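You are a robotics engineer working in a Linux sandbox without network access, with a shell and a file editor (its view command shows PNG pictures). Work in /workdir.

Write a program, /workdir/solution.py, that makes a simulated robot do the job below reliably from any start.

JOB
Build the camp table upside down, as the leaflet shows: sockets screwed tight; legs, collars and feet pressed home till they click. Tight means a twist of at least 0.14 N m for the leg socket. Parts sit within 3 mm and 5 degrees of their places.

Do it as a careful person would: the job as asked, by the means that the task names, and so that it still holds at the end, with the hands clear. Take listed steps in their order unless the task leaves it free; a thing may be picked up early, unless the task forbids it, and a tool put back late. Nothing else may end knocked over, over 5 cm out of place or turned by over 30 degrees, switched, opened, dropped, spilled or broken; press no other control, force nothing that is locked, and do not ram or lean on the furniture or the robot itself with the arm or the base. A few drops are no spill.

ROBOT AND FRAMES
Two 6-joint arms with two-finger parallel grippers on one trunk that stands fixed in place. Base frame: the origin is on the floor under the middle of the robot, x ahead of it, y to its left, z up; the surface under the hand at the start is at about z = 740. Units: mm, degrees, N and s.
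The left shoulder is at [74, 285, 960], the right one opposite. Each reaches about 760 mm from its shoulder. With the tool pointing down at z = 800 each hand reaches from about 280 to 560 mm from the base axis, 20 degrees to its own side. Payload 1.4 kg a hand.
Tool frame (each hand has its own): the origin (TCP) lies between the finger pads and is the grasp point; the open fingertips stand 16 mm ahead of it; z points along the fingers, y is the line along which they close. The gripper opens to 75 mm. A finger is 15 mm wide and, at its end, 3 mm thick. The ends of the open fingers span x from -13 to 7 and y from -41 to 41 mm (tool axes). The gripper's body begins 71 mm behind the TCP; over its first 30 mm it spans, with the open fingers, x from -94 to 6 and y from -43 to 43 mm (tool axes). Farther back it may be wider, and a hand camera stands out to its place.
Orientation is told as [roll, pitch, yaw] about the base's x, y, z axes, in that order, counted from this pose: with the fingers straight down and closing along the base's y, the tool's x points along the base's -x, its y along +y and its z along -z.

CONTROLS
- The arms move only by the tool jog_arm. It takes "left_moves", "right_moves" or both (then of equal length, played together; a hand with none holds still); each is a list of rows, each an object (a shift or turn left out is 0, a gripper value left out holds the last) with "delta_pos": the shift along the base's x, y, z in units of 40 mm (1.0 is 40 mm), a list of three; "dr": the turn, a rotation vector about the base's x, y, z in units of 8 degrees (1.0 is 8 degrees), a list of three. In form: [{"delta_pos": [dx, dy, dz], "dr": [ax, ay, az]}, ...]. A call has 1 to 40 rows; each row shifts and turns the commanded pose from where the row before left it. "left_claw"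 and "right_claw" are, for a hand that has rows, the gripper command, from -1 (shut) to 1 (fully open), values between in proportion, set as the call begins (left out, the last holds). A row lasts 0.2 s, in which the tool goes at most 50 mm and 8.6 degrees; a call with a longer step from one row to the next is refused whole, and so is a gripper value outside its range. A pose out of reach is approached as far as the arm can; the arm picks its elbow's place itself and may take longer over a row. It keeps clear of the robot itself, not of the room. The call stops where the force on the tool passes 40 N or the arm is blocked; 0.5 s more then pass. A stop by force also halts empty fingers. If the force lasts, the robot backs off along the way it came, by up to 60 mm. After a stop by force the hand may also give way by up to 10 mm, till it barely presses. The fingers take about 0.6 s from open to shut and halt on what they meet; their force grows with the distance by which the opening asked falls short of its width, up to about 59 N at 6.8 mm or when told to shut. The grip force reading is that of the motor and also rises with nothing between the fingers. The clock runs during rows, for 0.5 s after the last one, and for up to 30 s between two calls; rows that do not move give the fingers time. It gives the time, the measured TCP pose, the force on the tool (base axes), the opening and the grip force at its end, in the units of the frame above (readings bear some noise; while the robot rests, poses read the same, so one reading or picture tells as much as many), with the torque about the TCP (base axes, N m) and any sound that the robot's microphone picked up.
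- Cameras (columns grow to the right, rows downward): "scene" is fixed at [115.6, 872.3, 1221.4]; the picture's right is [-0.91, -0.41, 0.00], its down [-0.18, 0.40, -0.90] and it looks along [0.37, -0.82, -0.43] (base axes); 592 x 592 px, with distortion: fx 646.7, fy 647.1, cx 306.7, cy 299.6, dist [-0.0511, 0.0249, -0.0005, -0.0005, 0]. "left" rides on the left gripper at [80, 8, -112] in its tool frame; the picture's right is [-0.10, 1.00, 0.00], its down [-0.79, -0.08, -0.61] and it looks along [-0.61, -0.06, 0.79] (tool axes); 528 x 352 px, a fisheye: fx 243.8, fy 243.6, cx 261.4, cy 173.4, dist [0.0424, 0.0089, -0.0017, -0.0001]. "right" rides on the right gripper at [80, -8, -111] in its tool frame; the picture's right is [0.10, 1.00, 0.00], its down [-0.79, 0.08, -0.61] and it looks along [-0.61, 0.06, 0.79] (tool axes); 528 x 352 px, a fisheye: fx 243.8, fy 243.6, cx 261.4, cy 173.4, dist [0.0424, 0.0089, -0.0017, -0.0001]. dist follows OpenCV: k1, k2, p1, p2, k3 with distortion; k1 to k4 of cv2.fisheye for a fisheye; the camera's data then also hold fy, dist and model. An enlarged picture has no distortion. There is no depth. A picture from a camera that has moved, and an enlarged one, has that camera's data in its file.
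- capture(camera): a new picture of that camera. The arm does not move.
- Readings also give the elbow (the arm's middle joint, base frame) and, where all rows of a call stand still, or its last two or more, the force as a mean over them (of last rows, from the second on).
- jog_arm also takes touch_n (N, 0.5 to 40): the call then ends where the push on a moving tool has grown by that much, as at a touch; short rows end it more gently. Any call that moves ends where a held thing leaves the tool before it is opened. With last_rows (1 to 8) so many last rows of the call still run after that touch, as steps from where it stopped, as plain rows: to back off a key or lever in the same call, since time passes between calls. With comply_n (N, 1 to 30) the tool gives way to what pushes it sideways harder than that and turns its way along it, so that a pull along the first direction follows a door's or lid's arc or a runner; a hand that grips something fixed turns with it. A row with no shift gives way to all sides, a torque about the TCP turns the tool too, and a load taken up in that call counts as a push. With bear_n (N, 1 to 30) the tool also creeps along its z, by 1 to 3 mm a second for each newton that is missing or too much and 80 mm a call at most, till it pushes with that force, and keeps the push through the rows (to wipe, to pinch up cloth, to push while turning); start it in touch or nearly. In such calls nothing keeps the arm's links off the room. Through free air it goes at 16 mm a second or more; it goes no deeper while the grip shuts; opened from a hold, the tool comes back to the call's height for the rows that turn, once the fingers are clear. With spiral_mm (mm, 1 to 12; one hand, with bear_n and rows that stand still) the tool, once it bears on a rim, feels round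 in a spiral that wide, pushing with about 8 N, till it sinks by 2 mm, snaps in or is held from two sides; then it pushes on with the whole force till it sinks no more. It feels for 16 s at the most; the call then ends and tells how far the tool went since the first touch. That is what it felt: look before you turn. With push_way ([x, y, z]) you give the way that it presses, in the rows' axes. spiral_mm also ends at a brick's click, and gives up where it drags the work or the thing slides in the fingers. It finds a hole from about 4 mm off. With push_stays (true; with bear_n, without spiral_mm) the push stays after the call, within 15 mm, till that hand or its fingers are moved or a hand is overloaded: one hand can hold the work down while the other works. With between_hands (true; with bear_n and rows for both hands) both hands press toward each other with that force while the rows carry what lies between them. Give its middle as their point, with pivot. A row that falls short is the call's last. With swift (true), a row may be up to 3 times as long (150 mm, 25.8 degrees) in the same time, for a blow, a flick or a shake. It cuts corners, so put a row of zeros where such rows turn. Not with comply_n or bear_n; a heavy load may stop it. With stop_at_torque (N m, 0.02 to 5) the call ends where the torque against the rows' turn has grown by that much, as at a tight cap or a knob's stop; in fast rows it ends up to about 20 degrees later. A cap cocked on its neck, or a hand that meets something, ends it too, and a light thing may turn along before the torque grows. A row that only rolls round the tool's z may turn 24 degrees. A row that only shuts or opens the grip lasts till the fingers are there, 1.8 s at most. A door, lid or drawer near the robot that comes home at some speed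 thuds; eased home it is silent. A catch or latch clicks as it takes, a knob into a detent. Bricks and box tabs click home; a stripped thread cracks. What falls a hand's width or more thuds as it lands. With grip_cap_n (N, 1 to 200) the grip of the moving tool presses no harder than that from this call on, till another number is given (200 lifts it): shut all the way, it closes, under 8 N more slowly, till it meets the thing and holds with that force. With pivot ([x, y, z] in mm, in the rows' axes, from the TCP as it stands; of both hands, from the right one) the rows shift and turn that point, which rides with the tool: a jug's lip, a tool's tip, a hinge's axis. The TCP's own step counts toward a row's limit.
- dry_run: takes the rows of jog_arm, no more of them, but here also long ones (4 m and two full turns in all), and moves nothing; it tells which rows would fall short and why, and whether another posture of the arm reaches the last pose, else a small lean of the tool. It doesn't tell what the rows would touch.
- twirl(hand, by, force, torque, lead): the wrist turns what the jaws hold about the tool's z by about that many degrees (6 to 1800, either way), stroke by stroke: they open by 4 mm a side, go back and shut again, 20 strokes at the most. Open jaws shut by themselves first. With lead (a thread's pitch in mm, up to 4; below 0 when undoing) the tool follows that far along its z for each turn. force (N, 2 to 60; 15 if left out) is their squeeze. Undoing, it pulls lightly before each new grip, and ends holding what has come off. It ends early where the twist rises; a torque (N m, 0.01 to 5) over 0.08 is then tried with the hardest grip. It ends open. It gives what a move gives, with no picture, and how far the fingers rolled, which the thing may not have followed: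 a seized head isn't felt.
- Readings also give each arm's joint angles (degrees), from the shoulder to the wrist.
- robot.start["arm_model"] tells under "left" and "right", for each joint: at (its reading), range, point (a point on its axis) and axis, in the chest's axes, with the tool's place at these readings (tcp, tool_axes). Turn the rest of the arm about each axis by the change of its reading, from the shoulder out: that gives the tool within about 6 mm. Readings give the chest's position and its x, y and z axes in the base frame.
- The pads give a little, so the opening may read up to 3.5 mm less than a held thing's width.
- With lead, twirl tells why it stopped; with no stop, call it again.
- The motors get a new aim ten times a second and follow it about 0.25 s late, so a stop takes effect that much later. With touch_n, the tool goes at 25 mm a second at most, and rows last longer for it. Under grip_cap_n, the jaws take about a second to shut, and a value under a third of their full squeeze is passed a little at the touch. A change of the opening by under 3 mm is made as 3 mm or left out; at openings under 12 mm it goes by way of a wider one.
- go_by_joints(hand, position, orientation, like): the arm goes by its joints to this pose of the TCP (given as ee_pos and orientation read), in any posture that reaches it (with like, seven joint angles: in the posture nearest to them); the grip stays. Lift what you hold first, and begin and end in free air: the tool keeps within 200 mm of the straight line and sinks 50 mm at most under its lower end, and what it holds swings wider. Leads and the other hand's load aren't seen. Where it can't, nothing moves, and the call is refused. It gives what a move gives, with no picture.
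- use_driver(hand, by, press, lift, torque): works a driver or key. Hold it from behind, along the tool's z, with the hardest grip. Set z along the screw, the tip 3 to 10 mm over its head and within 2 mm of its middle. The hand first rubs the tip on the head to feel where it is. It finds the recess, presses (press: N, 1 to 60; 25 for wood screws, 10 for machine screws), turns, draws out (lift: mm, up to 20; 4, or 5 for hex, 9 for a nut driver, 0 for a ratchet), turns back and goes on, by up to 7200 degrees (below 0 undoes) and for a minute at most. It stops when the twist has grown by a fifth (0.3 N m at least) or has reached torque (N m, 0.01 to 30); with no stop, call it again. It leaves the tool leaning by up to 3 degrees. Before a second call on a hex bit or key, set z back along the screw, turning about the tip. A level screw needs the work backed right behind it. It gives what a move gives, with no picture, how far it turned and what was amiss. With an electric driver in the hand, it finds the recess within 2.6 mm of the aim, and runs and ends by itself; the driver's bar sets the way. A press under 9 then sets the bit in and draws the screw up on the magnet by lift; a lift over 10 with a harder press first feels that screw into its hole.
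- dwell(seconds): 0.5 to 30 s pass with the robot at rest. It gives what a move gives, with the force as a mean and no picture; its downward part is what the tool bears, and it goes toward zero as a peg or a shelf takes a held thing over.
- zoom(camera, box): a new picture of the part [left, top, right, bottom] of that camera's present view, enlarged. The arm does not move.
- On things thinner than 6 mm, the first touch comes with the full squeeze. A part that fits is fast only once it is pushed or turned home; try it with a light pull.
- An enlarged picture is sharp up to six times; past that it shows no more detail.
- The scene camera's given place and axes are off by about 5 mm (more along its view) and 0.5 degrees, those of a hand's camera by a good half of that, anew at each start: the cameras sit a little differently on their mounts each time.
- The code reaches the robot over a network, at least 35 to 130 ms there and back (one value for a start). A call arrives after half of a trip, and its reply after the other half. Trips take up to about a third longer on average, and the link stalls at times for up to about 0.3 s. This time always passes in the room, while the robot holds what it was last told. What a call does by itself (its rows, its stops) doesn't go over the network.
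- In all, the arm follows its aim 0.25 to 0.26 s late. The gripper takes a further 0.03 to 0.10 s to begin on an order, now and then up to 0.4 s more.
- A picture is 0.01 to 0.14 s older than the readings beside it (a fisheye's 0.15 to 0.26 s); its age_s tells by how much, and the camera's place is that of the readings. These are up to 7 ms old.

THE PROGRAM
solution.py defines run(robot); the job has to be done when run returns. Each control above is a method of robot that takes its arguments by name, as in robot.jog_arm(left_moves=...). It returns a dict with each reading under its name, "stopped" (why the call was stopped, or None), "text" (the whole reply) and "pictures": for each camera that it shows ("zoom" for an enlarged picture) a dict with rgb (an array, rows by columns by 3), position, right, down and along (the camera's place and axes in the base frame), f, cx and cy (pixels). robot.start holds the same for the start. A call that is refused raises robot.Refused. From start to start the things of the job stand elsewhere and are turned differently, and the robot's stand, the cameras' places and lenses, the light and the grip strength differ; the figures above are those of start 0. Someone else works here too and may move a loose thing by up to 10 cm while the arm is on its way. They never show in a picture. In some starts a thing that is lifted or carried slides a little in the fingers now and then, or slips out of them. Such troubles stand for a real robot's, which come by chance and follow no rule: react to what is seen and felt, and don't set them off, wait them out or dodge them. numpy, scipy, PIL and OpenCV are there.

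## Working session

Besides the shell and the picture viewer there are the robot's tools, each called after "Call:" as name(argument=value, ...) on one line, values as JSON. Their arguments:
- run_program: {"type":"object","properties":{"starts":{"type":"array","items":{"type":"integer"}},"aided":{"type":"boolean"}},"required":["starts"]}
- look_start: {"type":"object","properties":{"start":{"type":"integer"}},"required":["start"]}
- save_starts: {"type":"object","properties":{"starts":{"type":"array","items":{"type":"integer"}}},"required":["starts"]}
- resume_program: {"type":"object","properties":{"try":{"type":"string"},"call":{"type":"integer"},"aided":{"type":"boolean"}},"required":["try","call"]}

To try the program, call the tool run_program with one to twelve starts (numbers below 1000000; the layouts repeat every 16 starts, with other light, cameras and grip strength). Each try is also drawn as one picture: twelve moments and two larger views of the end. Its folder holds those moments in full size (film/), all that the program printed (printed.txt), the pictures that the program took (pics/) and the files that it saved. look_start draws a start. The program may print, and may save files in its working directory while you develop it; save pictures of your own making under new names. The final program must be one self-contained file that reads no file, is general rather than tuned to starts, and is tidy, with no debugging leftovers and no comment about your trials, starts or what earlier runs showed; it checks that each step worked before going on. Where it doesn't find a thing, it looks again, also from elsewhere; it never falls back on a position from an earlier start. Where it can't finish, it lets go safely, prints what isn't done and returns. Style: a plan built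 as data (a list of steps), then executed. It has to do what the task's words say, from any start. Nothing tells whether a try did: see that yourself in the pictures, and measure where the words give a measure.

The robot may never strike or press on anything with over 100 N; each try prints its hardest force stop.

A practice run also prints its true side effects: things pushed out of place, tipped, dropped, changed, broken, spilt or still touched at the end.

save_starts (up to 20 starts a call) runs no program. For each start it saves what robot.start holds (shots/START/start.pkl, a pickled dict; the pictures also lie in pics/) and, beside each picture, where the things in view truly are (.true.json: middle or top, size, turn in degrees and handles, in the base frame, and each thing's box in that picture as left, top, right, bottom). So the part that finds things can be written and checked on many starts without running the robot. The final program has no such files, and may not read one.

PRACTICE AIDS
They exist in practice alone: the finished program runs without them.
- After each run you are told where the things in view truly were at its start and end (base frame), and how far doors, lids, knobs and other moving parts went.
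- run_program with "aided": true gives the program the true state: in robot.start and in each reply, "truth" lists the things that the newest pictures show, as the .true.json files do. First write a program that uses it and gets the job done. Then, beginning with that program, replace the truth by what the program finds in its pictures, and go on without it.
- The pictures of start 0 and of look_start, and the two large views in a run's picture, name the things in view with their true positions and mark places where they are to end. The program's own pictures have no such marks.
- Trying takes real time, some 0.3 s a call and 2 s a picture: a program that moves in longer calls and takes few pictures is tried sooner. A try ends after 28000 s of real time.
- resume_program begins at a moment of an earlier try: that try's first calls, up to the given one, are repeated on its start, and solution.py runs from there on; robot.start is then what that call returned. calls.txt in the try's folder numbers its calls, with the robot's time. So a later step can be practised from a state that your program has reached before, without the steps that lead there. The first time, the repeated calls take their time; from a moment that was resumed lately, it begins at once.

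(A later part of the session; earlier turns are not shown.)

```bash
cd /workdir; cat src/g_plan.py src/h_find.py
```

```text
# ---------------------------------------------------------------- grips, routes and paths

BACK_OFF = 36.0
REGRIP = 1.2
EYE = pose(rotation(-37.6 * EY) @ rotation(90 * UP), (80, 0, -112))


@dataclass
class Grasp:
    """The tool's pose in a part's frame, the width held, the opening to come with, and how poor a hold it is."""
    frame: np.ndarray
    width: float
    opening: float
    cost: float


def in_view(points, width):
    """Whether the hand's camera has a free sight of these tool-frame points."""
    local = carry(inverse(EYE), points)
    framed = np.abs(np.arctan2(local[:, :2], local[:, 2:])) < np.radians([50, 37])
    free = angle((points - EYE[:3, 3]) * [1, 0, 1], UP) < (50 if width > 11 else 27)
    return framed.all(-1) & free


def rod_grasps(shape):
    """Pinches of a brace's rod, deep ones for a cradle and shallow ones for a level surface."""
    low, high, width = shape.bands[0]
    found = []
    for turn, roll, tilt, floor in itertools.product((0, 180), range(-45, 46, 15), range(-45, 46, 15), (-4.5, 1.7)):
        opening = width + (14 if abs(roll) < 20 and floor < 0 else 7)
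        tool = shift(z=5) @ spin(EX, roll) @ pointing(turn, tilt, (0, 0, 0))
        lowest = carry(tool, block((-5.6, -opening / 2 - 2.7, 0), (7, opening / 2 + 2.7, 0)))[:, 2].min()
        reach = min(7.0, (lowest - floor) / -tool[2, 2])
        grip = reach + 6 * math.tan(math.radians(abs(tilt)))
        cost = abs(roll) / 60 + abs(tilt) / 150 + 2 / max(grip, 0.1) + 1.0 * (floor > 0)
        found += [Grasp(shift(along) @ tool @ shift(z=reach - 16), width, opening, cost + abs(along) / 120)
                  for along in np.linspace(low + 16, high - 16, 5) if grip > 3]
    return found


@functools.cache
def grasps(kind):
    """A spread of pinches in which the fingers have a line of contact and touch nothing else."""
    shape = SHAPES[kind]
    if shape.rod:
        return rod_grasps(shape)
    body, sections, found = Obstacles([], shape.cylinders), np.array(FINGER)[::-1], []
    for (low, high, width), tilt in itertools.product(shape.bands, range(-140, 141, 10)):
        line = balls(np.outer(np.arange(low + 0.25, high, 0.5), UP), 0)
        cover = hand_balls(round(width + 1.5))
        fingers, rest = cover[cover[:, 3] <= 2] * [1, 1, 1, 0], cover[cover[:, 3] > 2]
        short = high - low < 25
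        heights = spaced(low - 2, high + 2, 1) if short else spaced(low + 9, high - 9, 25)
        tools = np.array([pointing(0, tilt, (0, 0, height)) @ shift(z=-depth) for height in heights for depth in (2, 6, 9.5)])
        x, _, z = np.moveaxis(carry_balls(inverse(tools), line)[..., :3], -1, 0)
        inside = np.minimum(np.minimum(16 - z, 7 - x), 0.8 * (x - np.interp(z, sections[:, 0], sections[:, 1])))
        contact = np.minimum(np.sum(np.clip((inside - 1) / 3, 0, 1) * (z > -25), -1) / 2, 14)
        placed = carry_balls(tools, fingers)
        fine = (contact > 3.4) & (body.gap(placed) > 0) & (body.gap(carry_balls(tools, rest)) > 3)
        if abs(tilt) < 70:
            fine &= placed[..., 2].min(-1) > 2.4
        tips = (tools @ shift(z=16))[:, :3, 3]
        merit = np.where(fine, contact + 0.02 * (tips[:, 2] - 5 * np.abs(tips[:, 0])), -np.inf)
        for _ in range(4):
            k = merit.argmax()
            if np.isfinite(merit[k]):
                unseen = not in_view(carry(inverse(tools[k]), [[0, 0, shape.middle[2] * short]]), width)[0]
                found.append(Grasp(tools[k], width, width + 14, 4 / contact[k] + 1.5 * unseen))
                merit[norm(tips - tips[k]) < (2.9 if short else 12)] = -np.inf
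    if kind == "socket":
        found += [Grasp(shift(*shape.middle) @ spin(EX, side) @ pointing(0, 0, (0, 0, 13)), 40, 54, 0.9) for side in (-90, 90)]
    return found


def strain(joints, least=3.0):
    room = joint_room(joints)
    return np.where(room > least, np.maximum(0, 1 - room / 18), np.inf) + np.abs(joints[..., 4:] - [90, 0]).sum(-1) / 300


class Stance:
    """A pose of a part, and what each way of coming and going there costs each hand.

    The costs, by grasp and symmetry, begin as hopeful guesses and are checked on demand.
    """

    def __init__(self, world, part, frame, rise, force=0.0, extra=0.0, spare=0.0, choices=None):
        self.world, self.part, self.frame, self.rise = world, part, frame, rise
        self.force, self.extra, self.spare = force, extra, spare
        self.grasps = choices or grasps(part.kind)
        self.tools = frame @ SHAPES[part.kind].symmetries @ np.array([grasp.frame for grasp in self.grasps])[:, None]
        self.openings = np.array([grasp.opening for grasp in self.grasps])
        heights = self.tools[..., 2, :] @ np.array([(7, 0, 16, 1), (-5.6, 0, 16, 1), (-94, 0, -63, 1), (87, 0, -120, 1)]).T
        sideways = np.abs(self.tools[..., 2, 1])
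        tips = heights[..., :2].min(-1) - sideways * (self.openings[:, None] / 2 + 2.7)
        body = np.minimum(heights[..., 2] - 43 * sideways, heights[..., 3] - 23) + BOARD_THICK
        above = np.minimum(tips, body) > world.level(carry(frame, SHAPES[part.kind].middle), -20) + 1.5
        self.costs, self.checked, self.obstacles = {}, {}, {}
        for hand in HANDS:
            self.costs[hand], self.checked[hand] = np.full(above.shape, np.inf), np.zeros(above.shape, bool)
            guess = world.belief.guess_joints(hand, np.array([self.tools[above], moved(self.tools[above], rise * UP)]))
            self.costs[hand][above] = strain(guess, -3).max(0) + extra

    def check(self, hand, indices, count=3):
        """Checks the most hopeful symmetries of these grasps for reach and clearance, also on the way up and back."""
        costs, world = self.costs[hand], self.world
        best = np.argsort(costs[indices], axis=1)[:, :count]
        rows, columns = np.repeat(indices, best.shape[1]), best.ravel()
        fresh = np.isfinite(costs[rows, columns]) & ~self.checked[hand][rows, columns]
        rows, columns = rows[fresh], columns[fresh]
        if not len(rows):
            return
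        if hand not in self.obstacles:
            self.obstacles[hand] = world.obstacles(hand, self.part)
        tools = self.tools[rows, columns]
        ways = [moved(tools, share * self.rise * UP) for share in (0, 0.5, 1)] + [tools @ shift(z=-share * BACK_OFF) for share in (0.5, 1)]
        joints = world.belief.joints_for(hand, np.array(ways), 2)
        pressed = joints[0] + wind_up(hand, joints[0], -self.force * UP, tools[:, :3, 3])
        found = strain(joints, 3 + self.spare).max(0) + self.extra
        found += np.where(joint_room(pressed) > 0, norm(pressed - joints[0]) / 20, 3)
        least = np.full(len(rows), np.inf)
        for posture, opening in itertools.product(joints, set(self.openings[rows])):
            alive = np.isfinite(found) & (least > 1.5) & (self.openings[rows] == opening)
            if alive.any():
                gaps = world.gaps(self.obstacles[hand], hand, posture[alive], opening, spare=self.spare)
                least[alive] = np.minimum(least[alive], gaps)
        found += 0.5 * np.maximum(0, 1 - least / 10) + 1.0 * np.maximum(0, 1 - least / 4)
        costs[rows, columns] = np.where(least > 1.5, found, np.inf)
        self.checked[hand][rows, columns] = True

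    def hopes(self):
        """Costs by hand, grasp and symmetry; unchecked ones count as a little worse than guessed."""
        return np.array([self.costs[hand] + 0.3 * ~self.checked[hand] for hand in HANDS])

    def best(self, hand):
        """The cheapest cost and tool pose for one hand."""
        while True:
            hopes = self.hopes()[HANDS.index(hand)]
            g, k = np.unravel_index(hopes.argmin(), hopes.shape)
            if np.isinf(hopes[g, k]) or self.checked[hand][g, k]:
                return hopes[g, k], self.tools[g, k]
            self.check(hand, np.argsort(hopes.min(1))[:8])


@dataclass
class Move:
    """One grip; pick is the tool's pose in the part's frame."""
    hand: str
    grasp: Grasp
    pick: np.ndarray
    target: Stance


def cheapest_moves(start, stops, goals, limit=np.inf):
    """The cheapest chain of grips from a stance to a goal, by way of any stops, and its cost."""
    nodes = [start, *stops, *goals]
    own = np.array([grasp.cost for grasp in start.grasps]) + REGRIP
    hopes = np.array([node.hopes().min(-1) for node in nodes], np.float32)
    lengths = np.array([(hope + own + hopes).min((1, 2)) for hope in hopes])
    while True:
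        graph = np.where(np.isfinite(lengths), lengths, 0)
        graph[-len(goals):] = 0
        costs, before = dijkstra(graph, indices=0, return_predecessors=True)
        path = [len(nodes) - len(goals) + costs[-len(goals):].argmin()]
        if not costs[path[0]] < limit:
            return [], np.inf
        while path[0]:
            path.insert(0, before[path[0]])
        moves = []
        for i, j in zip(path, path[1:]):
            both = hopes[i] + own + hopes[j]
            h, g = np.unravel_index(both.argmin(), both.shape)
            hand, picks = HANDS[h], {k: nodes[k].hopes()[h, g].argmin() for k in (i, j)}
            if all(nodes[k].checked[hand][g, picks[k]] for k in (i, j)):
                moves.append(Move(hand, start.grasps[g], inverse(nodes[i].frame) @ nodes[i].tools[g, picks[i]], nodes[j]))
                continue
            for k in (i, j):
                nodes[k].check(hand, np.argsort(both[h])[:min(8, np.isfinite(both[h]).sum())])
                hopes[k] = nodes[k].hopes().min(-1)
                lengths[k] = lengths[:, k] = (hopes[k] + own + hopes).min((1, 2))
            break
        else:
            return moves, costs[path[-1]]


def free_spots(world, part, anchors, heading=0):
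    """Level places with room around them for a part, one near each anchor and well apart."""
    shape, board = SHAPES[part.kind], world.belief.board
    length = 2 * shape.rod or shape.height * (part.kind == "leg")
    reach = 20 if length else shape.height / 2 + 12
    offsets = spaced(-length / 2, length / 2, 25)[:, None] * (rotation(heading * UP) @ EX)
    spots = carry(board, [(x, y, 0) for x in range(-130, 131, 13) for y in range(-520, 400, 13)])
    ends = spots[:, None] + offsets[[0, len(offsets) // 2, -1]]
    spots[:, 2] = world.level(ends, reach + 4).max(1)
    spots = spots[spots[:, 2] == world.level(ends, -reach - 4).min(1)]
    obstacles = world.obstacles(skip=part, surfaces=False)
    room = obstacles.gap(balls(spots[:, None] + offsets + 12 * UP, reach).reshape(len(spots), -1, 4))
    wide = obstacles.gap(balls(spots + 90 * UP, 60)[:, None])
    costs, chosen = np.where(room > 4, -room / 25 - wide / 50, np.inf), []
    for anchor in anchors:
        if np.isfinite(costs).any():
            chosen.append(spots[np.argmin(costs + norm((spots - anchor)[:, :2]) / 150)])
            costs[norm(spots - chosen[-1]) < 45] = np.inf
    return chosen


def stages(world, part, goal, choices=None):
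    """Stances in which a part can be set down to be gripped anew."""
    shape, board, top = SHAPES[part.kind], world.belief.board, world.belief.top
    anchors = np.array([(*xy, goal[2]) for xy in ((420, 0), (420, -220), goal[:2], (400, 120), (450, 300))])
    if shape.rod:
        frames = [board @ shift(0, y, 7) for kind, y in CRADLES if kind == part.kind]
        if part.kind == "short brace":
            frames += [top @ shift(0, y, home("long brace", 0)[2, 3] + 8.5) for y in (0, -50, 50)]
        frames += [resting(part.kind, 0, heading, spot) for heading in (0, 90, 45, 135)
                   for spot in free_spots(world, part, anchors, heading)]
    elif part.kind == "leg":
        frames = [resting(part.kind, 90, heading + turn, spot) for heading in range(0, 180, 30)
                  for spot in free_spots(world, part, anchors[:2], heading) for turn in (0, 180)]
    else:
        spots = free_spots(world, part, np.vstack([anchors] * 2))
        frames = [resting(part.kind, 0, 0, spot) for spot in spots]
        frames += [resting(part.kind, shape.tilts[1], heading, spot) for spot in spots[:2] for heading in range(0, 360, 45)]
    taken = [world.frame(other) for other in world.parts if other.kind == part.kind and other.base not in HANDS]
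    for frame in frames:
        if all(norm(other[:3, 3] - frame[:3, 3]) > 20 or angle(other[:3, 2], frame[:3, 2]) > 20 for other in taken):
            yield Stance(world, part, frame, 40, spare=3, choices=choices)


def route(world, part, goals):
    """The moves that take a part to one of its goals; none if there is no way."""
    start = Stance(world, part, world.frame(part), 30)
    moves, cost = cheapest_moves(start, [], goals)
    if cost > 4.5:
        longer, _ = cheapest_moves(start, list(stages(world, part, goals[0].frame[:3, 3])), goals, cost - 0.5)
        moves = longer or moves
    return moves


def longest_stroke(world, part, frame):
    """The hand, the grasp and the clockwise run of spins, in degrees, that turn a socket best."""
    upper = {round(angle(grasp.frame[:3, 2], -UP)): grasp for grasp in grasps(part.kind)[::-1]
             if grasp.frame[2, 3] > 25 and grasp.frame[0, 2] >= 0 and grasp.frame[2, 2] < -0.45}
    stance, best = Stance(world, part, frame, 5, choices=list(upper.values())), (0.0, None)
    for hand in HANDS:
        stance.check(hand, np.arange(len(upper)), 36)
        for (tilt, grasp), costs in zip(upper.items(), stance.costs[hand]):
            for first, count in itertools.product(range(36), range(4, 19)):
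                merit = np.sum(1.3 - costs[(first - np.arange(count)) % 36]) * (1 - tilt / 120)
                if merit > best[0]:
                    best = (merit, (hand, grasp, 10.0 * (first - np.arange(count))))
    return best[1]


def joint_span(start, end):
    """About how far the hand travels between two postures, in mm."""
    return norm((end - start) * [9, 8, 6, 4, 3.5, 2.5])


def find_path(world, hand, goal, width, load=None, margin=18.0):
    """Joint waypoints to a goal posture, by way of raised postures where the straight way is blocked."""
    start, obstacles = world.arms[hand].joints, world.obstacles(hand)
    ends = np.array([start, goal])
    tight = world.gaps(obstacles, hand, ends, width, load) - 1.5

    @functools.cache
    def free(i, j):
        samples = np.linspace(nodes[i], nodes[j], 2 + int(joint_span(nodes[i], nodes[j]) / 12))
        needed = np.minimum(margin, (tight + 0.15 * joint_span(ends, samples[:, None])).min(-1))
        return all((world.gaps(obstacles, hand, samples[k::4], width, load) >= needed[k::4]).all()
                   for k in range(min(4, len(samples))))

    tools = world.belief.tool(hand, ends)
    lifts = [np.array([0, -a, -b, c, 0, 0]) for a, b, c in ((12, 0, 6), (25, 0, 12), (25, 20, 30), (45, -10, 20))]
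    near = [[joints + lift for lift in lifts]
            + [world.belief.joints_for(hand, moved(tool, up * UP - back * unit((tool[:3, 3] - MOUNT[hand]) * [1, 1, 0])), 2)
               for up, back in ((40, 0), (90, 0), (150, 0), (40, 60), (110, 70), (200, 80))]
            + [world.belief.joints_for(hand, tool @ shift(z=-70), 2)] for joints, tool in zip(ends, tools)]
    nodes = [start, goal] + [joints for side in near for joints in side if joint_room(joints) > 1]
    nodes += list(np.clip(np.random.default_rng().normal(ends.mean(0) - [0, 25, 5, 0, 0, 0], [20, 15, 20, 25, 20, 30], (12, 6)),
                          JOINT_LOW + 5, JOINT_HIGH - 5))
    nodes = np.array(nodes)
    usable = np.r_[True, True, world.gaps(obstacles, hand, nodes[2:], width, load) > min(margin, tight.min() + 5)]
    lengths = np.where(usable & usable[:, None], joint_span(nodes, nodes[:, None]) + 40, np.inf)
    while True:
        _, before = dijkstra(np.where(np.isfinite(lengths), lengths, 0), indices=1, return_predecessors=True)
        if before[0] < 0:
            raise Setback(f"no clear path for the {hand} arm")
        path = [0]
        while path[-1] != 1:
            path.append(before[path[-1]])
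        blocked = next((edge for edge in zip(path, path[1:]) if not free(*edge)), None)
        if blocked is None:
            return nodes[path[1:]]
        lengths[blocked], lengths[blocked[::-1]] = np.inf, np.inf


def viewpoints(world, hand, target, distance, seen_from=(), skip=None):
    """Postures from which a hand's camera has a free, steep view of a point, best first."""
    turns = np.array([pointing(heading, tilt, (0, 0, 0)) for heading in range(-120, 121, 15) for tilt in range(-15, 61, 10)])
    rays = np.concatenate([turns[:, :3, :3] @ rotation(-a * EY)[:, 2] for a in (12, 27)] * 3)
    ranges = np.repeat(distance * np.array([1, 1.3, 1.7]), len(rays) // 3)
    eyes = target - rays * ranges[:, None]
    turns = np.concatenate([turns] * 6)
    tools = moved(turns, eyes - turns[:, :3, :3] @ EYE[:3, 3])
    joints = world.belief.joints_for(hand, tools, 2)
    costs = (strain(joints) + angle(rays, -UP) / 40 + ranges / distance + np.abs(joints[:, 4:] - [90, 0]).sum(-1) / 150
             + joint_span(joints, world.arms[hand].joints) / 1500)
    for eye in seen_from:
        costs += 2 * np.maximum(0, 1 - angle(rays, target - eye) / 30)
    order = np.argsort(costs)[:min(120, np.isfinite(costs).sum())]
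    if not len(order):
        return []
    sights = target - rays[order, None] * np.linspace(25, ranges[order], 30).T[..., None]
    hidden = world.obstacles(hand, skip, surfaces=False).gap(np.concatenate([sights, np.full((len(order), 30, 1), 12)], -1)) < 0
    clear = world.gaps(world.obstacles(hand), hand, joints[order], OPEN) > 20
    return [joints[k] for _, k in sorted(zip((costs[order] + 1.5 * hidden)[clear], order[clear]))]


# ---------------------------------------------------------------- finding loose parts

STOCK = {"socket": 4, "leg": 4, "long brace": 2, "short brace": 2, "collar": 4, "foot": 4}
GOOD_FIT = 0.5


def disc(diameter):
    return cv2.getStructuringElement(cv2.MORPH_ELLIPSE, (diameter, diameter))


def suspects(world, view):
    """Places where something stands out from the table, clearest first, with the kinds it may be."""
    xs, ys = np.arange(TABLE_LOW[0] - 4, 330, 2.0), np.arange(TABLE_LOW[1] + 10, TABLE_HIGH[1], 2.0)
    ground = carry(world.belief.board, np.stack(np.broadcast_arrays(xs[:, None], ys[None], 4.0), -1))
    pixels = view.project(ground)
    colour = view.sample(view.image, pixels)
    seen = (view.sample(view.hidden, pixels, 1) == 0) & (angle(ground - view.frame[:3, 3], -UP) < 52)
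    light = np.log(colour.max(-1) + 10) * seen
    darkness = cv2.morphologyEx(light.astype(np.float32), cv2.MORPH_BLACKHAT, disc(27))
    blue, orange = tint(colour, "blue"), tint(colour, "orange")
    cues = [(blue - 0.4, ["collar"]), (orange - 0.9, ["leg"]),
            (darkness / 0.3 * (blue < 1) * (orange < 1.4), ["socket", "foot", "long brace", "short brace"])]
    found = []
    for cue, kinds in cues:
        cue = cv2.morphologyEx((cue * seen).astype(np.float32), cv2.MORPH_OPEN, disc(3))
        cue = cv2.GaussianBlur(cue, (0, 0), 2.0)
        for i, j in np.argwhere((cue > 0.45) & (cue == cv2.dilate(cue, disc(19)))):
            near = (slice(max(i - 9, 0), i + 10), slice(max(j - 9, 0), j + 10))
            found.append((cue[i, j], np.average(ground[near], (0, 1), cue[near].clip(0) ** 2), kinds))
    return [entry[1:] for entry in sorted(found, key=lambda entry: -entry[0])]


def leans(kind, frame):
    return min(abs(angle(frame[:3, 2], UP) - tilt) for tilt in SHAPES[kind].tilts) > 7


def refine(world, view, kind, frame):
    """Fits a part that rests on the table, starting from a close guess."""
    tilt = 6 if leans(kind, frame) else 0.7
    return fit_shape([view], SHAPES[kind].pieces, world.rest(kind, frame), doubt([tilt, tilt, 4], [1.5, 1.5, 0.8]),
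                     SHAPES[kind].middle)


def identify(world, view, point, kinds):
    """The kind and fit that best explain what lies at a point, in any pose that it can rest in."""
    def guesses(tilts):
        return [(kind, world.rest(kind, resting(kind, tilt, heading, point))) for kind in kinds for tilt in tilts(kind)
                for heading in (range(0, 360, 12) if tilt % 180 else [0])]

    def fits(candidates, count):
        chosen = []
        for _, kind, frame in search(view, candidates, 22):
            if len(chosen) < count and all(kind != other or angle(frame[:3, 2], known[:3, 2]) > 25 for other, known in chosen):
                chosen.append((kind, frame))
        return [(kind, refine(world, view, kind, frame)) for kind, frame in chosen]

    def merit(entry):
        kind, fit = entry
        return fit.quality + 0.05 * (kind == "socket") + 0.05 * (fit.frame[2, 2] > 0.9) - 0.06 * leans(kind, fit.frame)

    found = fits(guesses(lambda kind: SHAPES[kind].tilts), 4)
    if world.level(point, 30) != world.level(point, -30):
        found += fits(guesses(lambda kind: (20, 40, 60, 78, 112, 128)), 2)
    return max(found, key=merit)
```

```bash
cd /workdir; cat src/i_skills.py; cat dev/dbg.py dev/fake.py dev/lib.py dev/t8.py tile.py
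```

```text
# ---------------------------------------------------------------- the work


@dataclass(frozen=True)
class Step:
    kind: str
    slot: int
    action: str


class Builder:
    def __init__(self, robot):
        pictures = robot.start["pictures"]
        seats = {hand: inverse(read_pose(robot.start, hand)) @ camera_pose(pictures[hand]) for hand in HANDS}
        self.robot, self.belief = robot, Belief(seats)
        self.arms = {hand: Arm(robot, hand, self.belief) for hand in HANDS}
        self.world = World(self.belief, self.arms)
        self.parked = set()

    # ---- getting about

    def travel(self, arm, joints):
        if arm.hand in self.parked or len(self.parked) == 0:
            self.park(self.arms["left" if arm.hand == "right" else "right"])
        self.drive(arm, joints)

    def drive(self, arm, joints):
        part = self.world.held(arm.hand)
        self.parked.discard(arm.hand)
        arm.follow(find_path(self.world, arm.hand, joints, arm.width, part and (part.kind, part.local)))

    def park(self, arm):
        if arm.hand not in self.parked:
            self.drive(arm, backward(arm.hand, pointing(0, 15, MOUNT[arm.hand] + (230, 50, 90))))
            self.parked.add(arm.hand)

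    # ---- looking

    def look(self, arm):
        """Takes a wide picture and corrects the belief from it."""
        view = arm.capture()
        self.world.mask(view)
        view.share = self.belief.observe(view, arm.hand, arm.joints)
        return view

    def lookouts(self, hand, target, distance, count, skip=None):
        """Takes a hand's camera to several views of a point and yields each wide picture."""
        arm, eyes = self.arms[hand], []
        for _ in range(count):
            for joints in viewpoints(self.world, hand, target, distance, eyes, skip)[:3]:
                try:
                    self.travel(arm, joints)
                except Setback:
                    continue
                view = self.look(arm)
                eyes.append(view.frame[:3, 3])
                yield view
                break

    def close_up(self, arm, points, skip):
        view = arm.zoom(points)
        self.world.mask(view, skip, view.distance(np.mean(points, 0)) + 5)
        return view

    def get_bearings(self):
        """Finds the top, and calibrates both arms and their cameras against it."""
        pictures = self.robot.start["pictures"]
        views = [arm.view(pictures[hand]) for hand, arm in self.arms.items()]
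        self.belief.begin(find_top(views + [View(pictures["scene"], camera_pose(pictures["scene"]))], BOARD_HEIGHT))
        for hand, arm in self.arms.items():
            self.look(arm)
        for hand, arm in self.arms.items():
            middle = self.belief.top[:3, 3] + (0, -60 * SIDE[hand], 0)
            for k, view in enumerate(self.lookouts(hand, middle, 260, 4)):
                if k == 0:
                    arm.find_fingers()

    def missing(self, kinds):
        return [kind for kind in kinds if sum(part.kind == kind for part in self.world.parts) < STOCK[kind]]

    def inspect(self, arm, view):
        """Identifies whatever stands out in a wide picture as a part that is still missing."""
        world = self.world
        for point, kinds in suspects(world, view)[:14]:
            kinds = self.missing(kinds)
            if not kinds or self.part_at(point, 20):
                continue
            close = self.close_up(arm, point + block((-38, -38, -12), (38, 38, 20)), ())
            kind, fit = identify(world, close, point, kinds)
            if fit.quality > GOOD_FIT and not self.part_at(carry(fit.frame, SHAPES[kind].middle), 18):
                world.parts.append(Part(kind, "board", inverse(self.belief.board) @ fit.frame))

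    def part_at(self, point, radius):
        return any(norm(carry(self.world.frame(part), SHAPES[part.kind].middle) - point) < radius for part in self.world.parts)

    def survey(self, kinds, first=None):
        """Looks over the table until all parts of these kinds are known."""
        places = [(-40, -280), (-60, -440), (-165, -130), (120, -470), (190, -300), (-165, -330), (-150, -530),
                  (-165, 60), (0, 0), (60, -540), (200, -420), (-165, 250), (0, 300), (140, 100), (0, 480)]
        targets = [carry(self.belief.board, (x, y, 0)) for x, y in places]
        for target in ([first] if first is not None else []) + targets:
            hand = "left" if target[1] > 60 else "right"
            for view in self.lookouts(hand, target, 230, 1) if self.missing(kinds) else ():
                self.inspect(self.arms[hand], view)

    def relocate(self, arm, part):
        """Measures a loose part again from close by."""
        world, shape, before = self.world, SHAPES[part.kind], self.world.frame(part)
        middle = carry(before, shape.middle)
        if shape.height > 50 or shape.rod:
            view = self.close_up(arm, carry(before, shape.vertices[::12]), [part])
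            fit = fit_shape([view], shape.pieces, before, doubt(0.7, [2, 2, 0.7]))
        else:
            view = self.close_up(arm, middle + block((-25, -25, -15), (25, 25, 15)), [part])
            turns = (-12, -6, 0, 6, 12) if before[2, 2] < 0.99 else (0,)
            guesses = [(part.kind, pose(at=middle) @ spin(UP, turn) @ moved(before, -middle)) for turn in turns]
            fit = refine(world, view, part.kind, search(view, guesses, 10)[0][2])
        if fit.quality < GOOD_FIT - 0.1:
            world.parts.remove(part)
            self.lost_at = middle
            raise Setback(f"a {part.kind} isn't where it was")
        world.put(part, fit.frame, part.base)

    def measure_hold(self, arm, part):
        """Measures how a part sits in the fingers, where it may have slid or swung."""
        shape, tool, before = SHAPES[part.kind], arm.tool, self.world.frame(part)
        view = self.close_up(arm, carry(before, shape.vertices[::12]), [part])
        covariance = doubt([0.3, 3, 0.3], [0.7, 0.3, 0.7], tool[:3, :3]) + doubt(0, [0, 0, 2.5])
        fit = fit_shape([view], shape.pieces, before, covariance, inverse(part.local)[:3, 3])
        self.world.put(part, fit.frame, arm.hand)

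    def sight(self, arm, kind, slot):
        """Corrects the belief from an enlarged picture of what a part is to be put on."""
        under = [self.world.fitted("socket" if kind == "leg" else "leg", k) for k in corners_of(kind, slot)]
        fixed = [(SHAPES[part.kind].pieces, part.local) for part in under if part]
        fixed = fixed if kind != "socket" else [(SHAPES["stud"].pieces, home(kind, slot))]
        mouth = self.belief.top @ home(kind, slot) @ shift(z=SEATS[kind][1] - 10)
        view = arm.zoom(carry(mouth, block((-20 - SHAPES[kind].rod, -20, -20), (20 + SHAPES[kind].rod, 20, 20))))
        self.world.mask(view, under + [slot], view.distance(mouth[:3, 3]) + 5)
        return self.belief.observe(view, arm.hand, arm.joints, fixed)

    # ---- handling

    def pick(self, part, move):
        arm, grasp, world = self.arms[move.hand], move.grasp, self.world
        arm.grip(grasp.opening)
        self.travel(arm, self.belief.joints_for(arm.hand, world.frame(part) @ move.pick @ shift(z=-BACK_OFF)))
        self.look(arm)
        self.relocate(arm, part)
        tool = world.frame(part) @ move.pick
        arm.slide(tool @ shift(z=-22), within=1.2)
        arm.slide(tool, within=0.7)
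        error = (inverse(arm.tool) @ tool)[:3, 3]
        arm.grip(0)
        if not -4.5 < arm.width - grasp.width < 2.5:
            arm.grip(grasp.opening)
            arm.slide(arm.tool @ shift(z=-BACK_OFF), within=0)
            raise Setback(f"the fingers didn't close on the {part.kind} as they should")
        part.base, part.local = arm.hand, shift(*error * (1, 0, 1)) @ inverse(move.pick)
        arm.opening = grasp.opening
        arm.slide(moved(arm.tool, 30 * UP), within=0)
        return arm

    def pose_for(self, arm, part, stance):
        """The pose of a held part in a stance, spun as suits the hand best."""
        hold = Grasp(inverse(part.local), arm.width, arm.opening, 0)
        cost, tool = Stance(self.world, part, stance.frame, stance.rise, stance.force, choices=[hold]).best(arm.hand)
        if np.isinf(cost):
            raise Setback(f"the {part.kind} can't be put there as it is held")
        return tool @ part.local

    def hover(self, arm, part, stance, base):
        """Carries a held part over a stance; returns its pose there relative to the board or the top."""
        place = inverse(self.world.base(base)) @ self.pose_for(arm, part, stance)
        above = moved(self.world.base(base) @ place, stance.rise * UP) @ inverse(part.local)
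        self.travel(arm, self.belief.joints_for(arm.hand, above))
        self.look(arm)
        self.measure_hold(arm, part)
        return place

    def release(self, arm, part, frame, base):
        arm.grip(arm.opening)
        self.world.put(part, frame, base)
        arm.aim = arm.reading
        arm.slide(arm.tool @ shift(z=-BACK_OFF), within=0)

    def set_down(self, arm, part, stance):
        base = "top" if self.world.level(stance.frame[:3, 3]) > self.belief.board[2, 3] else "board"
        place = self.hover(arm, part, stance, base)
        tool = self.world.base(base) @ place @ inverse(part.local)
        arm.slide(moved(tool, 5 * UP), within=1.0)
        arm.lower(tool, -2.0)
        arm.ease()
        self.release(arm, part, self.world.base(base) @ place, base)

    def goals(self, part, step):
        frame, travel = self.belief.top @ home(step.kind, step.slot), SEATS[step.kind][1]
        short = (0, 20, 40) if step.action == "thread" else (0,)
        return [Stance(self.world, part, moved(frame, up * UP), travel + 16 - up, 15 * (step.action == "press"), up / 25)
                for up in short]

    def deliver(self, step):
        """Starts a part on its seat, regripping on the way as needed; ends holding it there."""
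        target = (self.belief.top @ home(step.kind, step.slot))[:3, 3]
        for part in sorted(self.world.loose(step.kind), key=lambda part: norm(self.world.frame(part)[:3, 3] - target)):
            for _ in range(5):
                moves = route(self.world, part, self.goals(part, step))
                if not moves:
                    break
                arm = self.pick(part, moves[0])
                if len(moves) == 1:
                    self.insert(arm, part, step, moves[0].target)
                    return arm, part
                self.set_down(arm, part, moves[0].target)
        raise Setback(f"no {step.kind} can be reached")

    def insert(self, arm, part, step, stance):
        place = self.hover(arm, part, stance, "top")
        self.sight(arm, step.kind, step.slot)
        travel = SEATS[step.kind][1] - (place[2, 3] - home(step.kind, step.slot)[2, 3])
        for offset in [(0, 0), (1.6, 0), (-1.6, 0), (0, 1.6), (0, -1.6), (3.2, 0), (-3.2, 0)]:
            tool = self.belief.top @ place @ inverse(part.local)
            ahead = unit(np.cross(tool[:3, 1], UP))
            tool = moved(tool, offset[0] * ahead + offset[1] * np.cross(UP, ahead))
            arm.slide(moved(tool, (travel + 4) * UP))
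            if arm.lower(tool, travel - 8) < travel - 4.5:
                part.slot, arm.seat = step.slot, tool
                return
            arm.ease()
        raise Setback(f"the {part.kind} didn't go on")

    # ---- fastening

    def screw(self, step):
        part = self.world.fitted(step.kind, step.slot)
        seat = home(step.kind, step.slot)
        if part is None:
            arm, part = self.deliver(step)
            arm.ease()
            self.release(arm, part, self.belief.top @ seat @ shift(z=4), "top")
        hand, grasp, spins = longest_stroke(self.world, part, self.belief.top @ seat)
        arm, turned, stops = self.arms[hand], 0.0, 0
        arm.grip(grasp.opening)

        def tools(spins):
            return self.belief.top @ seat @ shift(z=max(0.0, 3.8 - turned / 288)) @ spin(UP, spins) @ grasp.frame

        self.travel(arm, self.belief.joints_for(hand, tools(spins[0]) @ shift(z=-BACK_OFF)))
        for _ in range(40):
            self.belief.loosen("top", [0.7, 2, 2])
            self.look(arm)
            self.sight(arm, "leg", step.slot)
            arm.slide(tools(spins[0]), within=0.7)
            arm.grip(0)
            before = arm.tool
            run = np.arange(spins[0], spins[-1], -6.0) if not stops else spins[0] - np.arange(1, 9)
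            try:
                arm.play(arm.reading_for(tools(run)), stop_at_torque=0.18 if stops else 0.15)
                stops = 0
            except Setback:
                if "torque" not in arm.reply["stopped"]:
                    raise
                stops += 1
            done = -twist_between(before, arm.tool)[2]
            turned += done
            arm.grip(grasp.opening)
            self.world.put(part, tools(0) @ inverse(grasp.frame), "top")
            if stops == 2:
                break
            self.belief.loosen("top", [0.7, 2, 2])
            self.look(arm)
            arm.aim = arm.reading
            arm.play(arm.reading_for(tools(np.linspace(spins[0] - done, spins[0], 2 + int(abs(done) / 8)))))
        arm.aim = arm.reading
        arm.slide(arm.tool @ shift(z=-BACK_OFF), within=0)
        self.belief.loosen("top", [2, 5, 5])
        self.look(arm)
        part.local, part.done = seat, stops == 2

    def press(self, step):
        arm, part = self.deliver(step)
        arm.lower(arm.seat, 0)
        clicks = arm.clicks
        for force in range(3, 34, 3):
            arm.play([arm.pushing(moved(arm.seat, UP * (arm.tool[2, 3] - arm.seat[2, 3])), force)])
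            if arm.clicks > clicks:
                break
        arm.ease()
        self.release(arm, part, self.belief.top @ home(step.kind, step.slot), "top")
        self.belief.loosen("top", [0.7, 2, 2])
        part.done = arm.clicks > clicks

    def thread(self, step):
        arm, part = self.deliver(step)
        arm.lower(arm.seat, 0)
        arm.ease()
        self.release(arm, part, self.belief.top @ home(step.kind, step.slot), "top")
        self.belief.loosen("top", [0.7, 2, 2])
        part.done = True

    def perform(self, step):
        self.survey([step.kind])
        getattr(self, step.action)(step)


PLAN = ([Step("socket", slot, "screw") for slot in (1, 3, 0, 2)]
        + [Step("leg", slot, "press") for slot in (1, 0, 3, 2)]
        + [Step("long brace", slot, "thread") for slot in (0, 2)]
        + [Step("short brace", slot, "thread") for slot in (0, 1)]
        + [Step("collar", slot, "press") for slot in (1, 0, 3, 2)]
        + [Step("foot", slot, "press") for slot in (1, 0, 3, 2)])


def run(robot):
    builder = Builder(robot)
    builder.get_bearings()
    builder.survey(STOCK)
    for step in PLAN:
        builder.perform(step)
from lib import *
from PIL import Image
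import pickle
def read_pose(r,h): return pose(Rotation.from_euler('xyz',r[h+'_orientation'],degrees=True).as_matrix()@np.diag([-1.,1,-1]),r[h+'_ee_pos'])
def mkview(B,pic,h,w):
    q=backward(h,camera_pose(pic)@inverse(B.seats[h]));v=View(pic,B.camera(h,q));T=B.tool(h,q)
    for P in hand_pieces(w): v.hide(carry(T,P),3)
    return v,q
def draw(v,lines,gain=1.5,hid=True):
    im=np.clip(v.rgb*gain,0,255).astype(np.uint8).copy()
    if hid:
        cs,_=cv2.findContours(v.hidden,cv2.RETR_LIST,cv2.CHAIN_APPROX_NONE);cv2.drawContours(im,cs,-1,(255,255,0),1)
    for l in lines:
        for u in v.project(l.points): cv2.circle(im,(int(round(u[0])),int(round(u[1]))),0,(255,0,0),-1)
    return im
def sheet(ims,cols,name='/workdir/pics/t.png',scale=1):
    h=max(i.shape[0] for i in ims);w=max(i.shape[1] for i in ims);rows=-(-len(ims)//cols);W=np.zeros((h*rows,w*cols,3),np.uint8)
    for k,i in enumerate(ims): W[k//cols*h:k//cols*h+i.shape[0],k%cols*w:k%cols*w+i.shape[1]]=i
    if scale!=1: W=cv2.resize(W,None,fx=scale,fy=scale,interpolation=cv2.INTER_AREA)
    Image.fromarray(W).save(name)
def start_belief(s):
    d=pickle.load(open(f'/workdir/shots/{s}/start.pkl','rb'))
    seats={h:inverse(read_pose(d,h))@camera_pose(d['pictures'][h]) for h in HANDS}
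    B=Belief(seats);vs=[mkview(B,d['pictures'][h],h,75)[0] for h in HANDS]
    top=find_top(vs,751.);B.begin(top);out=[]
    for h in HANDS:
        v,q=mkview(B,d['pictures'][h],h,75);out.append((v,B.observe(v,h,q)))
    return B,top,out
def rims(B,v): return [straight_edges(v,B.board,rim_runs(BOARD_HALF,5,0,'mat'),8),straight_edges(v,B.top,rim_runs(TOP_HALF,14,TOP_THICK,'green',carry(inverse(B.top),v.frame[:3,3])),5)]
from dbg import *
import json,glob,time
KIT={0:(435,50),1:(435,100),2:(535,0),3:(485,0),4:(535,100),5:(435,200),6:(485,50),7:(535,-50),8:(485,50),9:(385,100),10:(485,50),11:(435,0),12:(535,-50),13:(385,0),14:(385,50),15:(435,50)}
NAMES={'leg socket':'socket','lock collar':'collar','rubber foot':'foot','table leg':'leg','long brace':'long brace','short brace':'short brace'}
def truth_frame(t):
    k=NAMES[t['name']]
    return k,pose(at=t['centre'])@spin(UP,t['yaw']-90*(k not in('long brace','short brace')))@spin(EY,t['tilt'])@shift(*-SHAPES[k].middle)
class FakeArm:
    def __init__(s,h,B): s.hand,s.belief=h,B;s.joints=backward(h,pointing(0,15,MOUNT[h]+[260,50,90]))
    @property
    def tool(s): return s.belief.tool(s.hand,s.joints)
def fake_world(s):
    d=pickle.load(open(f'/workdir/shots/{s}/start.pkl','rb'))
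    seats={h:inverse(read_pose(d,h))@camera_pose(d['pictures'][h]) for h in HANDS}
    B=Belief(seats);B.begin(np.array([0,*KIT[s%16],751.]));W=World(B,{h:FakeArm(h,B) for h in HANDS});seen={}
    for f in glob.glob(f'/workdir/shots/{s}/pics/*.true.json'):
        for t in json.load(open(f))['things']:
            if NAMES[t['name']] in('socket','collar','foot'): seen[tuple(t['centre'])]=truth_frame(t)
    for k,F in seen.values(): p=Part(k,'board',None);W.put(p,F);W.parts.append(p)
    return W
def describe(m):
    if m is None: return 'NONE'
    t=angle(m.pick[:3,2],-UP);g=m.grasp.frame
    return f"{m.hand[0]} cost {m.cost:.1f} picktilt {t:.0f} graspang {angle(g[:3,2],-UP):.0f} at {g[:3,3].round(0)} w{m.grasp.width}"
import glob,os
_src=os.environ.get('SRC','/workdir/src')
for _f in sorted(glob.glob(_src+'/[a-z]_*.py')): exec(compile(open(_f).read(),_f,'exec'),globals())
np.set_printoptions(precision=2,suppress=True,linewidth=170)
from fake import *
import sys
def desc(m):
    g=m.grasp.frame;F=m.target.frame
    return f"{m.hand[0]} pt{angle(m.pick[:3,2],-UP):.0f} ga{angle(g[:3,2],-UP):.0f} w{m.grasp.width:.0f} > {F[:3,3].round(0).astype(int).tolist()} t{angle(F[:3,2],UP):.0f};"
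for s in map(int,sys.argv[1:]):
    W=fake_world(s);print('start',s,KIT[s])
    for kind,slots in (('socket',(1,3,0,2)),('leg',(1,0,3,2)),('long brace',(0,2)),('short brace',(0,1)),('collar',(1,3,0,2)),('foot',(1,3,0,2))):
        for slot in slots:
            c=[p for p in W.parts if p.kind==kind and p.slot is None]
            H=W.belief.top@home(kind,slot)
            if not c: W.parts.append(Part(kind,'top',home(kind,slot),slot));continue
            p=min(c,key=lambda p:norm(W.frame(p)[:3,3]-H[:3,3]));t=time.time()
            goals=[Stance(W,p,moved(H,up*UP),SEATS[kind][1]+14-up,15*(kind in('leg','collar','foot')),up/25) for up in ((0,20,40) if 'brace' in kind else (0,))]
            ms=route(W,p,goals)
            print(' ',kind,slot,f'{time.time()-t:.1f}s',W.frame(p)[:3,3].round(0),len(ms),' '.join(map(desc,ms)) or 'NONE');W.put(p,H,'top');p.slot=slot
import sys
from PIL import Image, ImageDraw
def tile(out, files, cols=2, scale=1.0, label=True):
    ims=[Image.open(f).convert('RGB') for f in files]
    ims=[i.resize((int(i.width*scale),int(i.height*scale)),Image.LANCZOS) if scale!=1 else i for i in ims]
    w=max(i.width for i in ims);h=max(i.height for i in ims)
    rows=(len(ims)+cols-1)//cols
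    W=Image.new('RGB',(w*cols,h*rows))
    d=ImageDraw.Draw(W)
    for k,i in enumerate(ims):
        W.paste(i,((k%cols)*w,(k//cols)*h))
        if label: d.text(((k%cols)*w+3,(k//cols)*h+3),files[k].split('/')[-1],fill=(255,255,0))
    W.save(out)
if __name__=='__main__':
    tile(sys.argv[1],sys.argv[4:],int(sys.argv[2]),float(sys.argv[3]))
```

View /workdir/start0/pics/000_scene.png

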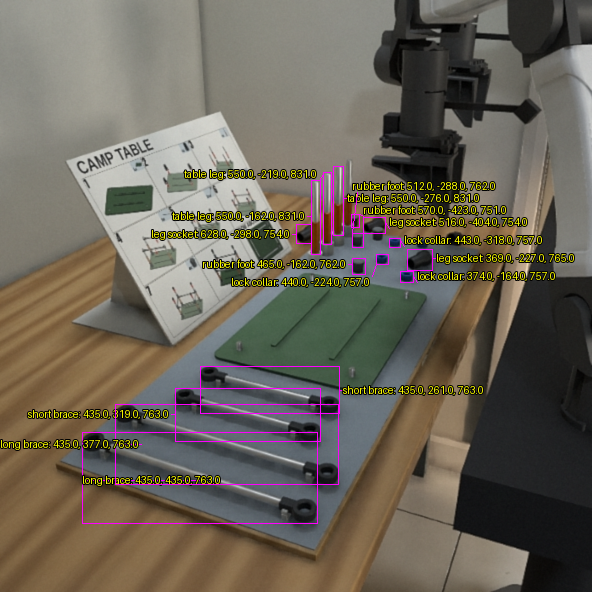

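```bash
cd /workdir; grep -v -e ' obs ' -e ' \. ' runs/014_start10/out.txt | cut -c1-230 | tail -n 95; ls runs
```

```text
[89 86]     identify [ 669.7 -445.9  752.8] ['socket'] -> socket [ 644.5 -420.2  751.9] tilt 96 q0.00
[90 86]     identify [ 745.1 -238.   752.8] ['socket'] -> socket [ 727.5 -261.5  751.9] tilt 96 q0.00
[91 86]     identify [ 716.5 -404.   752.8] ['socket'] -> socket [ 738.1 -387.2  757.8] tilt 0 q0.00
[92 86]     identify [ 615.4 -466.2  752.8] ['socket'] -> socket [ 595.8 -433.8  751.9] tilt 96 q0.00
[93 86]     identify [ 723.  -493.1  752.8] ['socket'] -> socket [ 741.6 -525.3  758.3] tilt 0 q0.07
[96 98]   inspect right view
[97 98]     identify [ 284.7 -226.5  754. ] ['socket'] -> socket [ 275.3 -251.5  753.3] tilt 96 q0.28
[98 98]     identify [ 338.6 -292.5  754. ] ['socket'] -> socket [ 347.2 -289.5  764. ] tilt 96 q0.92
[99 98]     identify [ 340.2 -349.8  754. ] ['socket'] -> socket [ 348.5 -343.8  765. ] tilt 96 q0.89
[102 104]   inspect right view
[106 113]   inspect left view
[109 120]   inspect right view
[111 124]   inspect right view
[113 126]   inspect right view
[116 133]   inspect left view
[118 136]   inspect left view
[120 139]   inspect left view
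[123 144]   inspect left view
[123 144] CHECKPOINT cp00 pics 85 cpu 46
[123 144] perform Step(kind='socket', slot=1, action='screw')
[123 144]   survey [socket]
[123 144]   screw Step(kind='socket', slot=1, action='screw')
[123 144]     deliver Step(kind='socket', slot=1, action='screw')
[123 144]       pick <socket board None> M(right ga100- w30 [9.4 0.  7.7] S[500.5 -10.3 771.5]t96)
[129 157]         relocate right <socket board None>
[130 157]           fit socket [ 349.8 -290.4  763.6] tilt 95.8 q0.92 n115 moved [-0.   0.3  0.   0.1 -0.1 -0.3]
[136 163]       set_down right <socket right None> S[500.5 -10.3 771.5]t96
[136 163]         hover right <socket right None> S[500.5 -10.3 771.5]t96 top
[138 167]           measure_hold right <socket right None>
[139 167]             fit socket [495.   -6.4 818.4] tilt 95.4 q0.89 n79 moved [ 1.   1.   0.5 -0.4  0.6  0.4]
[139 167]           = [ 14.1 -64.7  21.7]
[146 173]         lower [493.1  -5.8 779.4] -2.00
[151 177]           = -0.36
[152 178]         release right <socket right None> [500.3 -10.5 771.3] top
[154 181]       pick <socket top None> M(right ga50- w24 [ 7.3  0.  34.7] S[ 371.1 -166.6  749.6]t0)
[159 192]         relocate right <socket top None>
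[160 192]           fit socket [485.4   4.1 768.1] tilt 96.3 q0.88 n150 moved [ 0.1  0.  -0.6  1.  -0.8 -0. ]
[172 204]       set_down right <socket right None> S[ 371.1 -166.6  749.6]t0
[172 204]         hover right <socket right None> S[ 371.1 -166.6  749.6]t0 board
[175 212]           measure_hold right <socket right None>
[176 212]             fit socket [ 369.  -158.3  824.1] tilt 1.3 q0.83 n65 moved [ 0.6  0.6 -0.  -0.6  0.2 -0.8]
[176 212]           = [-116.6 -221.2    0.5]
[178 214]         lower [ 365.3 -161.8  784.4] -2.00
[180 216]           = -1.78
[181 216]         release right <socket right None> [ 370.9 -166.8  750. ] board
[183 219]       pick <socket board None> M(right ga20+ w24 [-3.2  0.  38.4] S[486.    3.5 754.4]t0)
[186 228]         relocate right <socket board None>
[187 228]           fit socket [ 373.7 -163.7  769.9] tilt 0.1 q0.88 n146 moved [-0.1  0.   0.4  0.1  0.2  0.4]
[196 237]       set_down right <socket right None> S[486.    3.5 754.4]t0
[196 237]         hover right <socket right None> S[486.    3.5 754.4]t0 top
[198 240]           measure_hold right <socket right None>
[199 240]             fit socket [484.7   0.7 832.7] tilt 2.3 q0.87 n92 moved [-1.3  2.3  0.  -0.7 -0.1 -0.3]
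[199 240]           = [  0.3 -50.3   5. ]
[206 246]         lower [484.1   2.1 793.7] -2.00
[209 248]           = 1.99
[210 250]         release right <socket right None> [485.9   3.3 754.5] top
[212 252]       pick <socket top None> M(right ga50+ w24 [-7.3  0.  37.5] S[484.4 172.3 754.5]t0)
[216 260]         relocate right <socket top None>
[217 260]           fit socket [486.7   4.5 776.5] tilt 0.4 q0.98 n118 moved [ 0.2 -0.3 -1.7 -4.  -3.7  1.9]
[229 271]       set_down right <socket right None> S[484.4 172.3 754.5]t0
[229 271]         hover right <socket right None> S[484.4 172.3 754.5]t0 top
[232 274]           measure_hold right <socket right None>
[233 274]             fit socket [478.7 166.  830.2] tilt 0.4 q0.95 n73 moved [ 0.2 -0.1  0.  -0.7 -0.6  0.6]
[233 274]           = [ -0.1 118.5   5. ]
[240 280]         lower [479.5 166.4 789.9] -2.00
[242 282]           = 3.84
[243 283]         release right <socket right None> [484.3 172.2 754.6] top
[245 286]       SETBACK no socket can be reached
[245 286] CRASH Traceback (most recent call last):
  File "solution.py", line 1916, in run
    if not RESUME: _run(r)
                   ~~~~^^^
  File "solution.py", line 1826, in run
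    builder.perform(step)
    ~~~~~~~~~~~~~~~^^^^^^
  File "solution.py", line 1910, in _perform2
    _save(self,f'cp{PLAN.index(step):02d}' if step in PLAN else 'cpx');return _perform(self,step)
                                                                              ~~~~~~~~^^^^^^^^^^^
  File "solution.py", line 1861, in g
    o=f(self,*a,**k)
  File "solution.py", line 1810, in perform
    getattr(self, step.action)(step)
    ~~~~~~~~~~~~~~~~~~~~~~~~~~^^^^^^
  File "solution.py", line 1861, in g
    o=f(self,*a,**k)
  File "solution.py", line 1745, in screw
    arm, part = self.deliver(step)
                ~~~~~~~~~~~~^^^^^^
  File "solution.py", line 1861, in g
    o=f(self,*a,**k)
  File "solution.py", line 1722, in deliver
    raise Setback(f"no {step.kind} can be reached")
<run_path>.Setback: no socket can be reached

[245 286] END pics 101 cpu 80
002_start1
003_start0
004_start0
005_start0
005_start15
006_start0
007_start0
008_start0
008_start1
008_start2
008_start3
008_start4
008_start5
008_start6
008_start7
009_start0
009_start6
010_start6
011_start7
012_start7
013_start7
014_start1
014_start10
```

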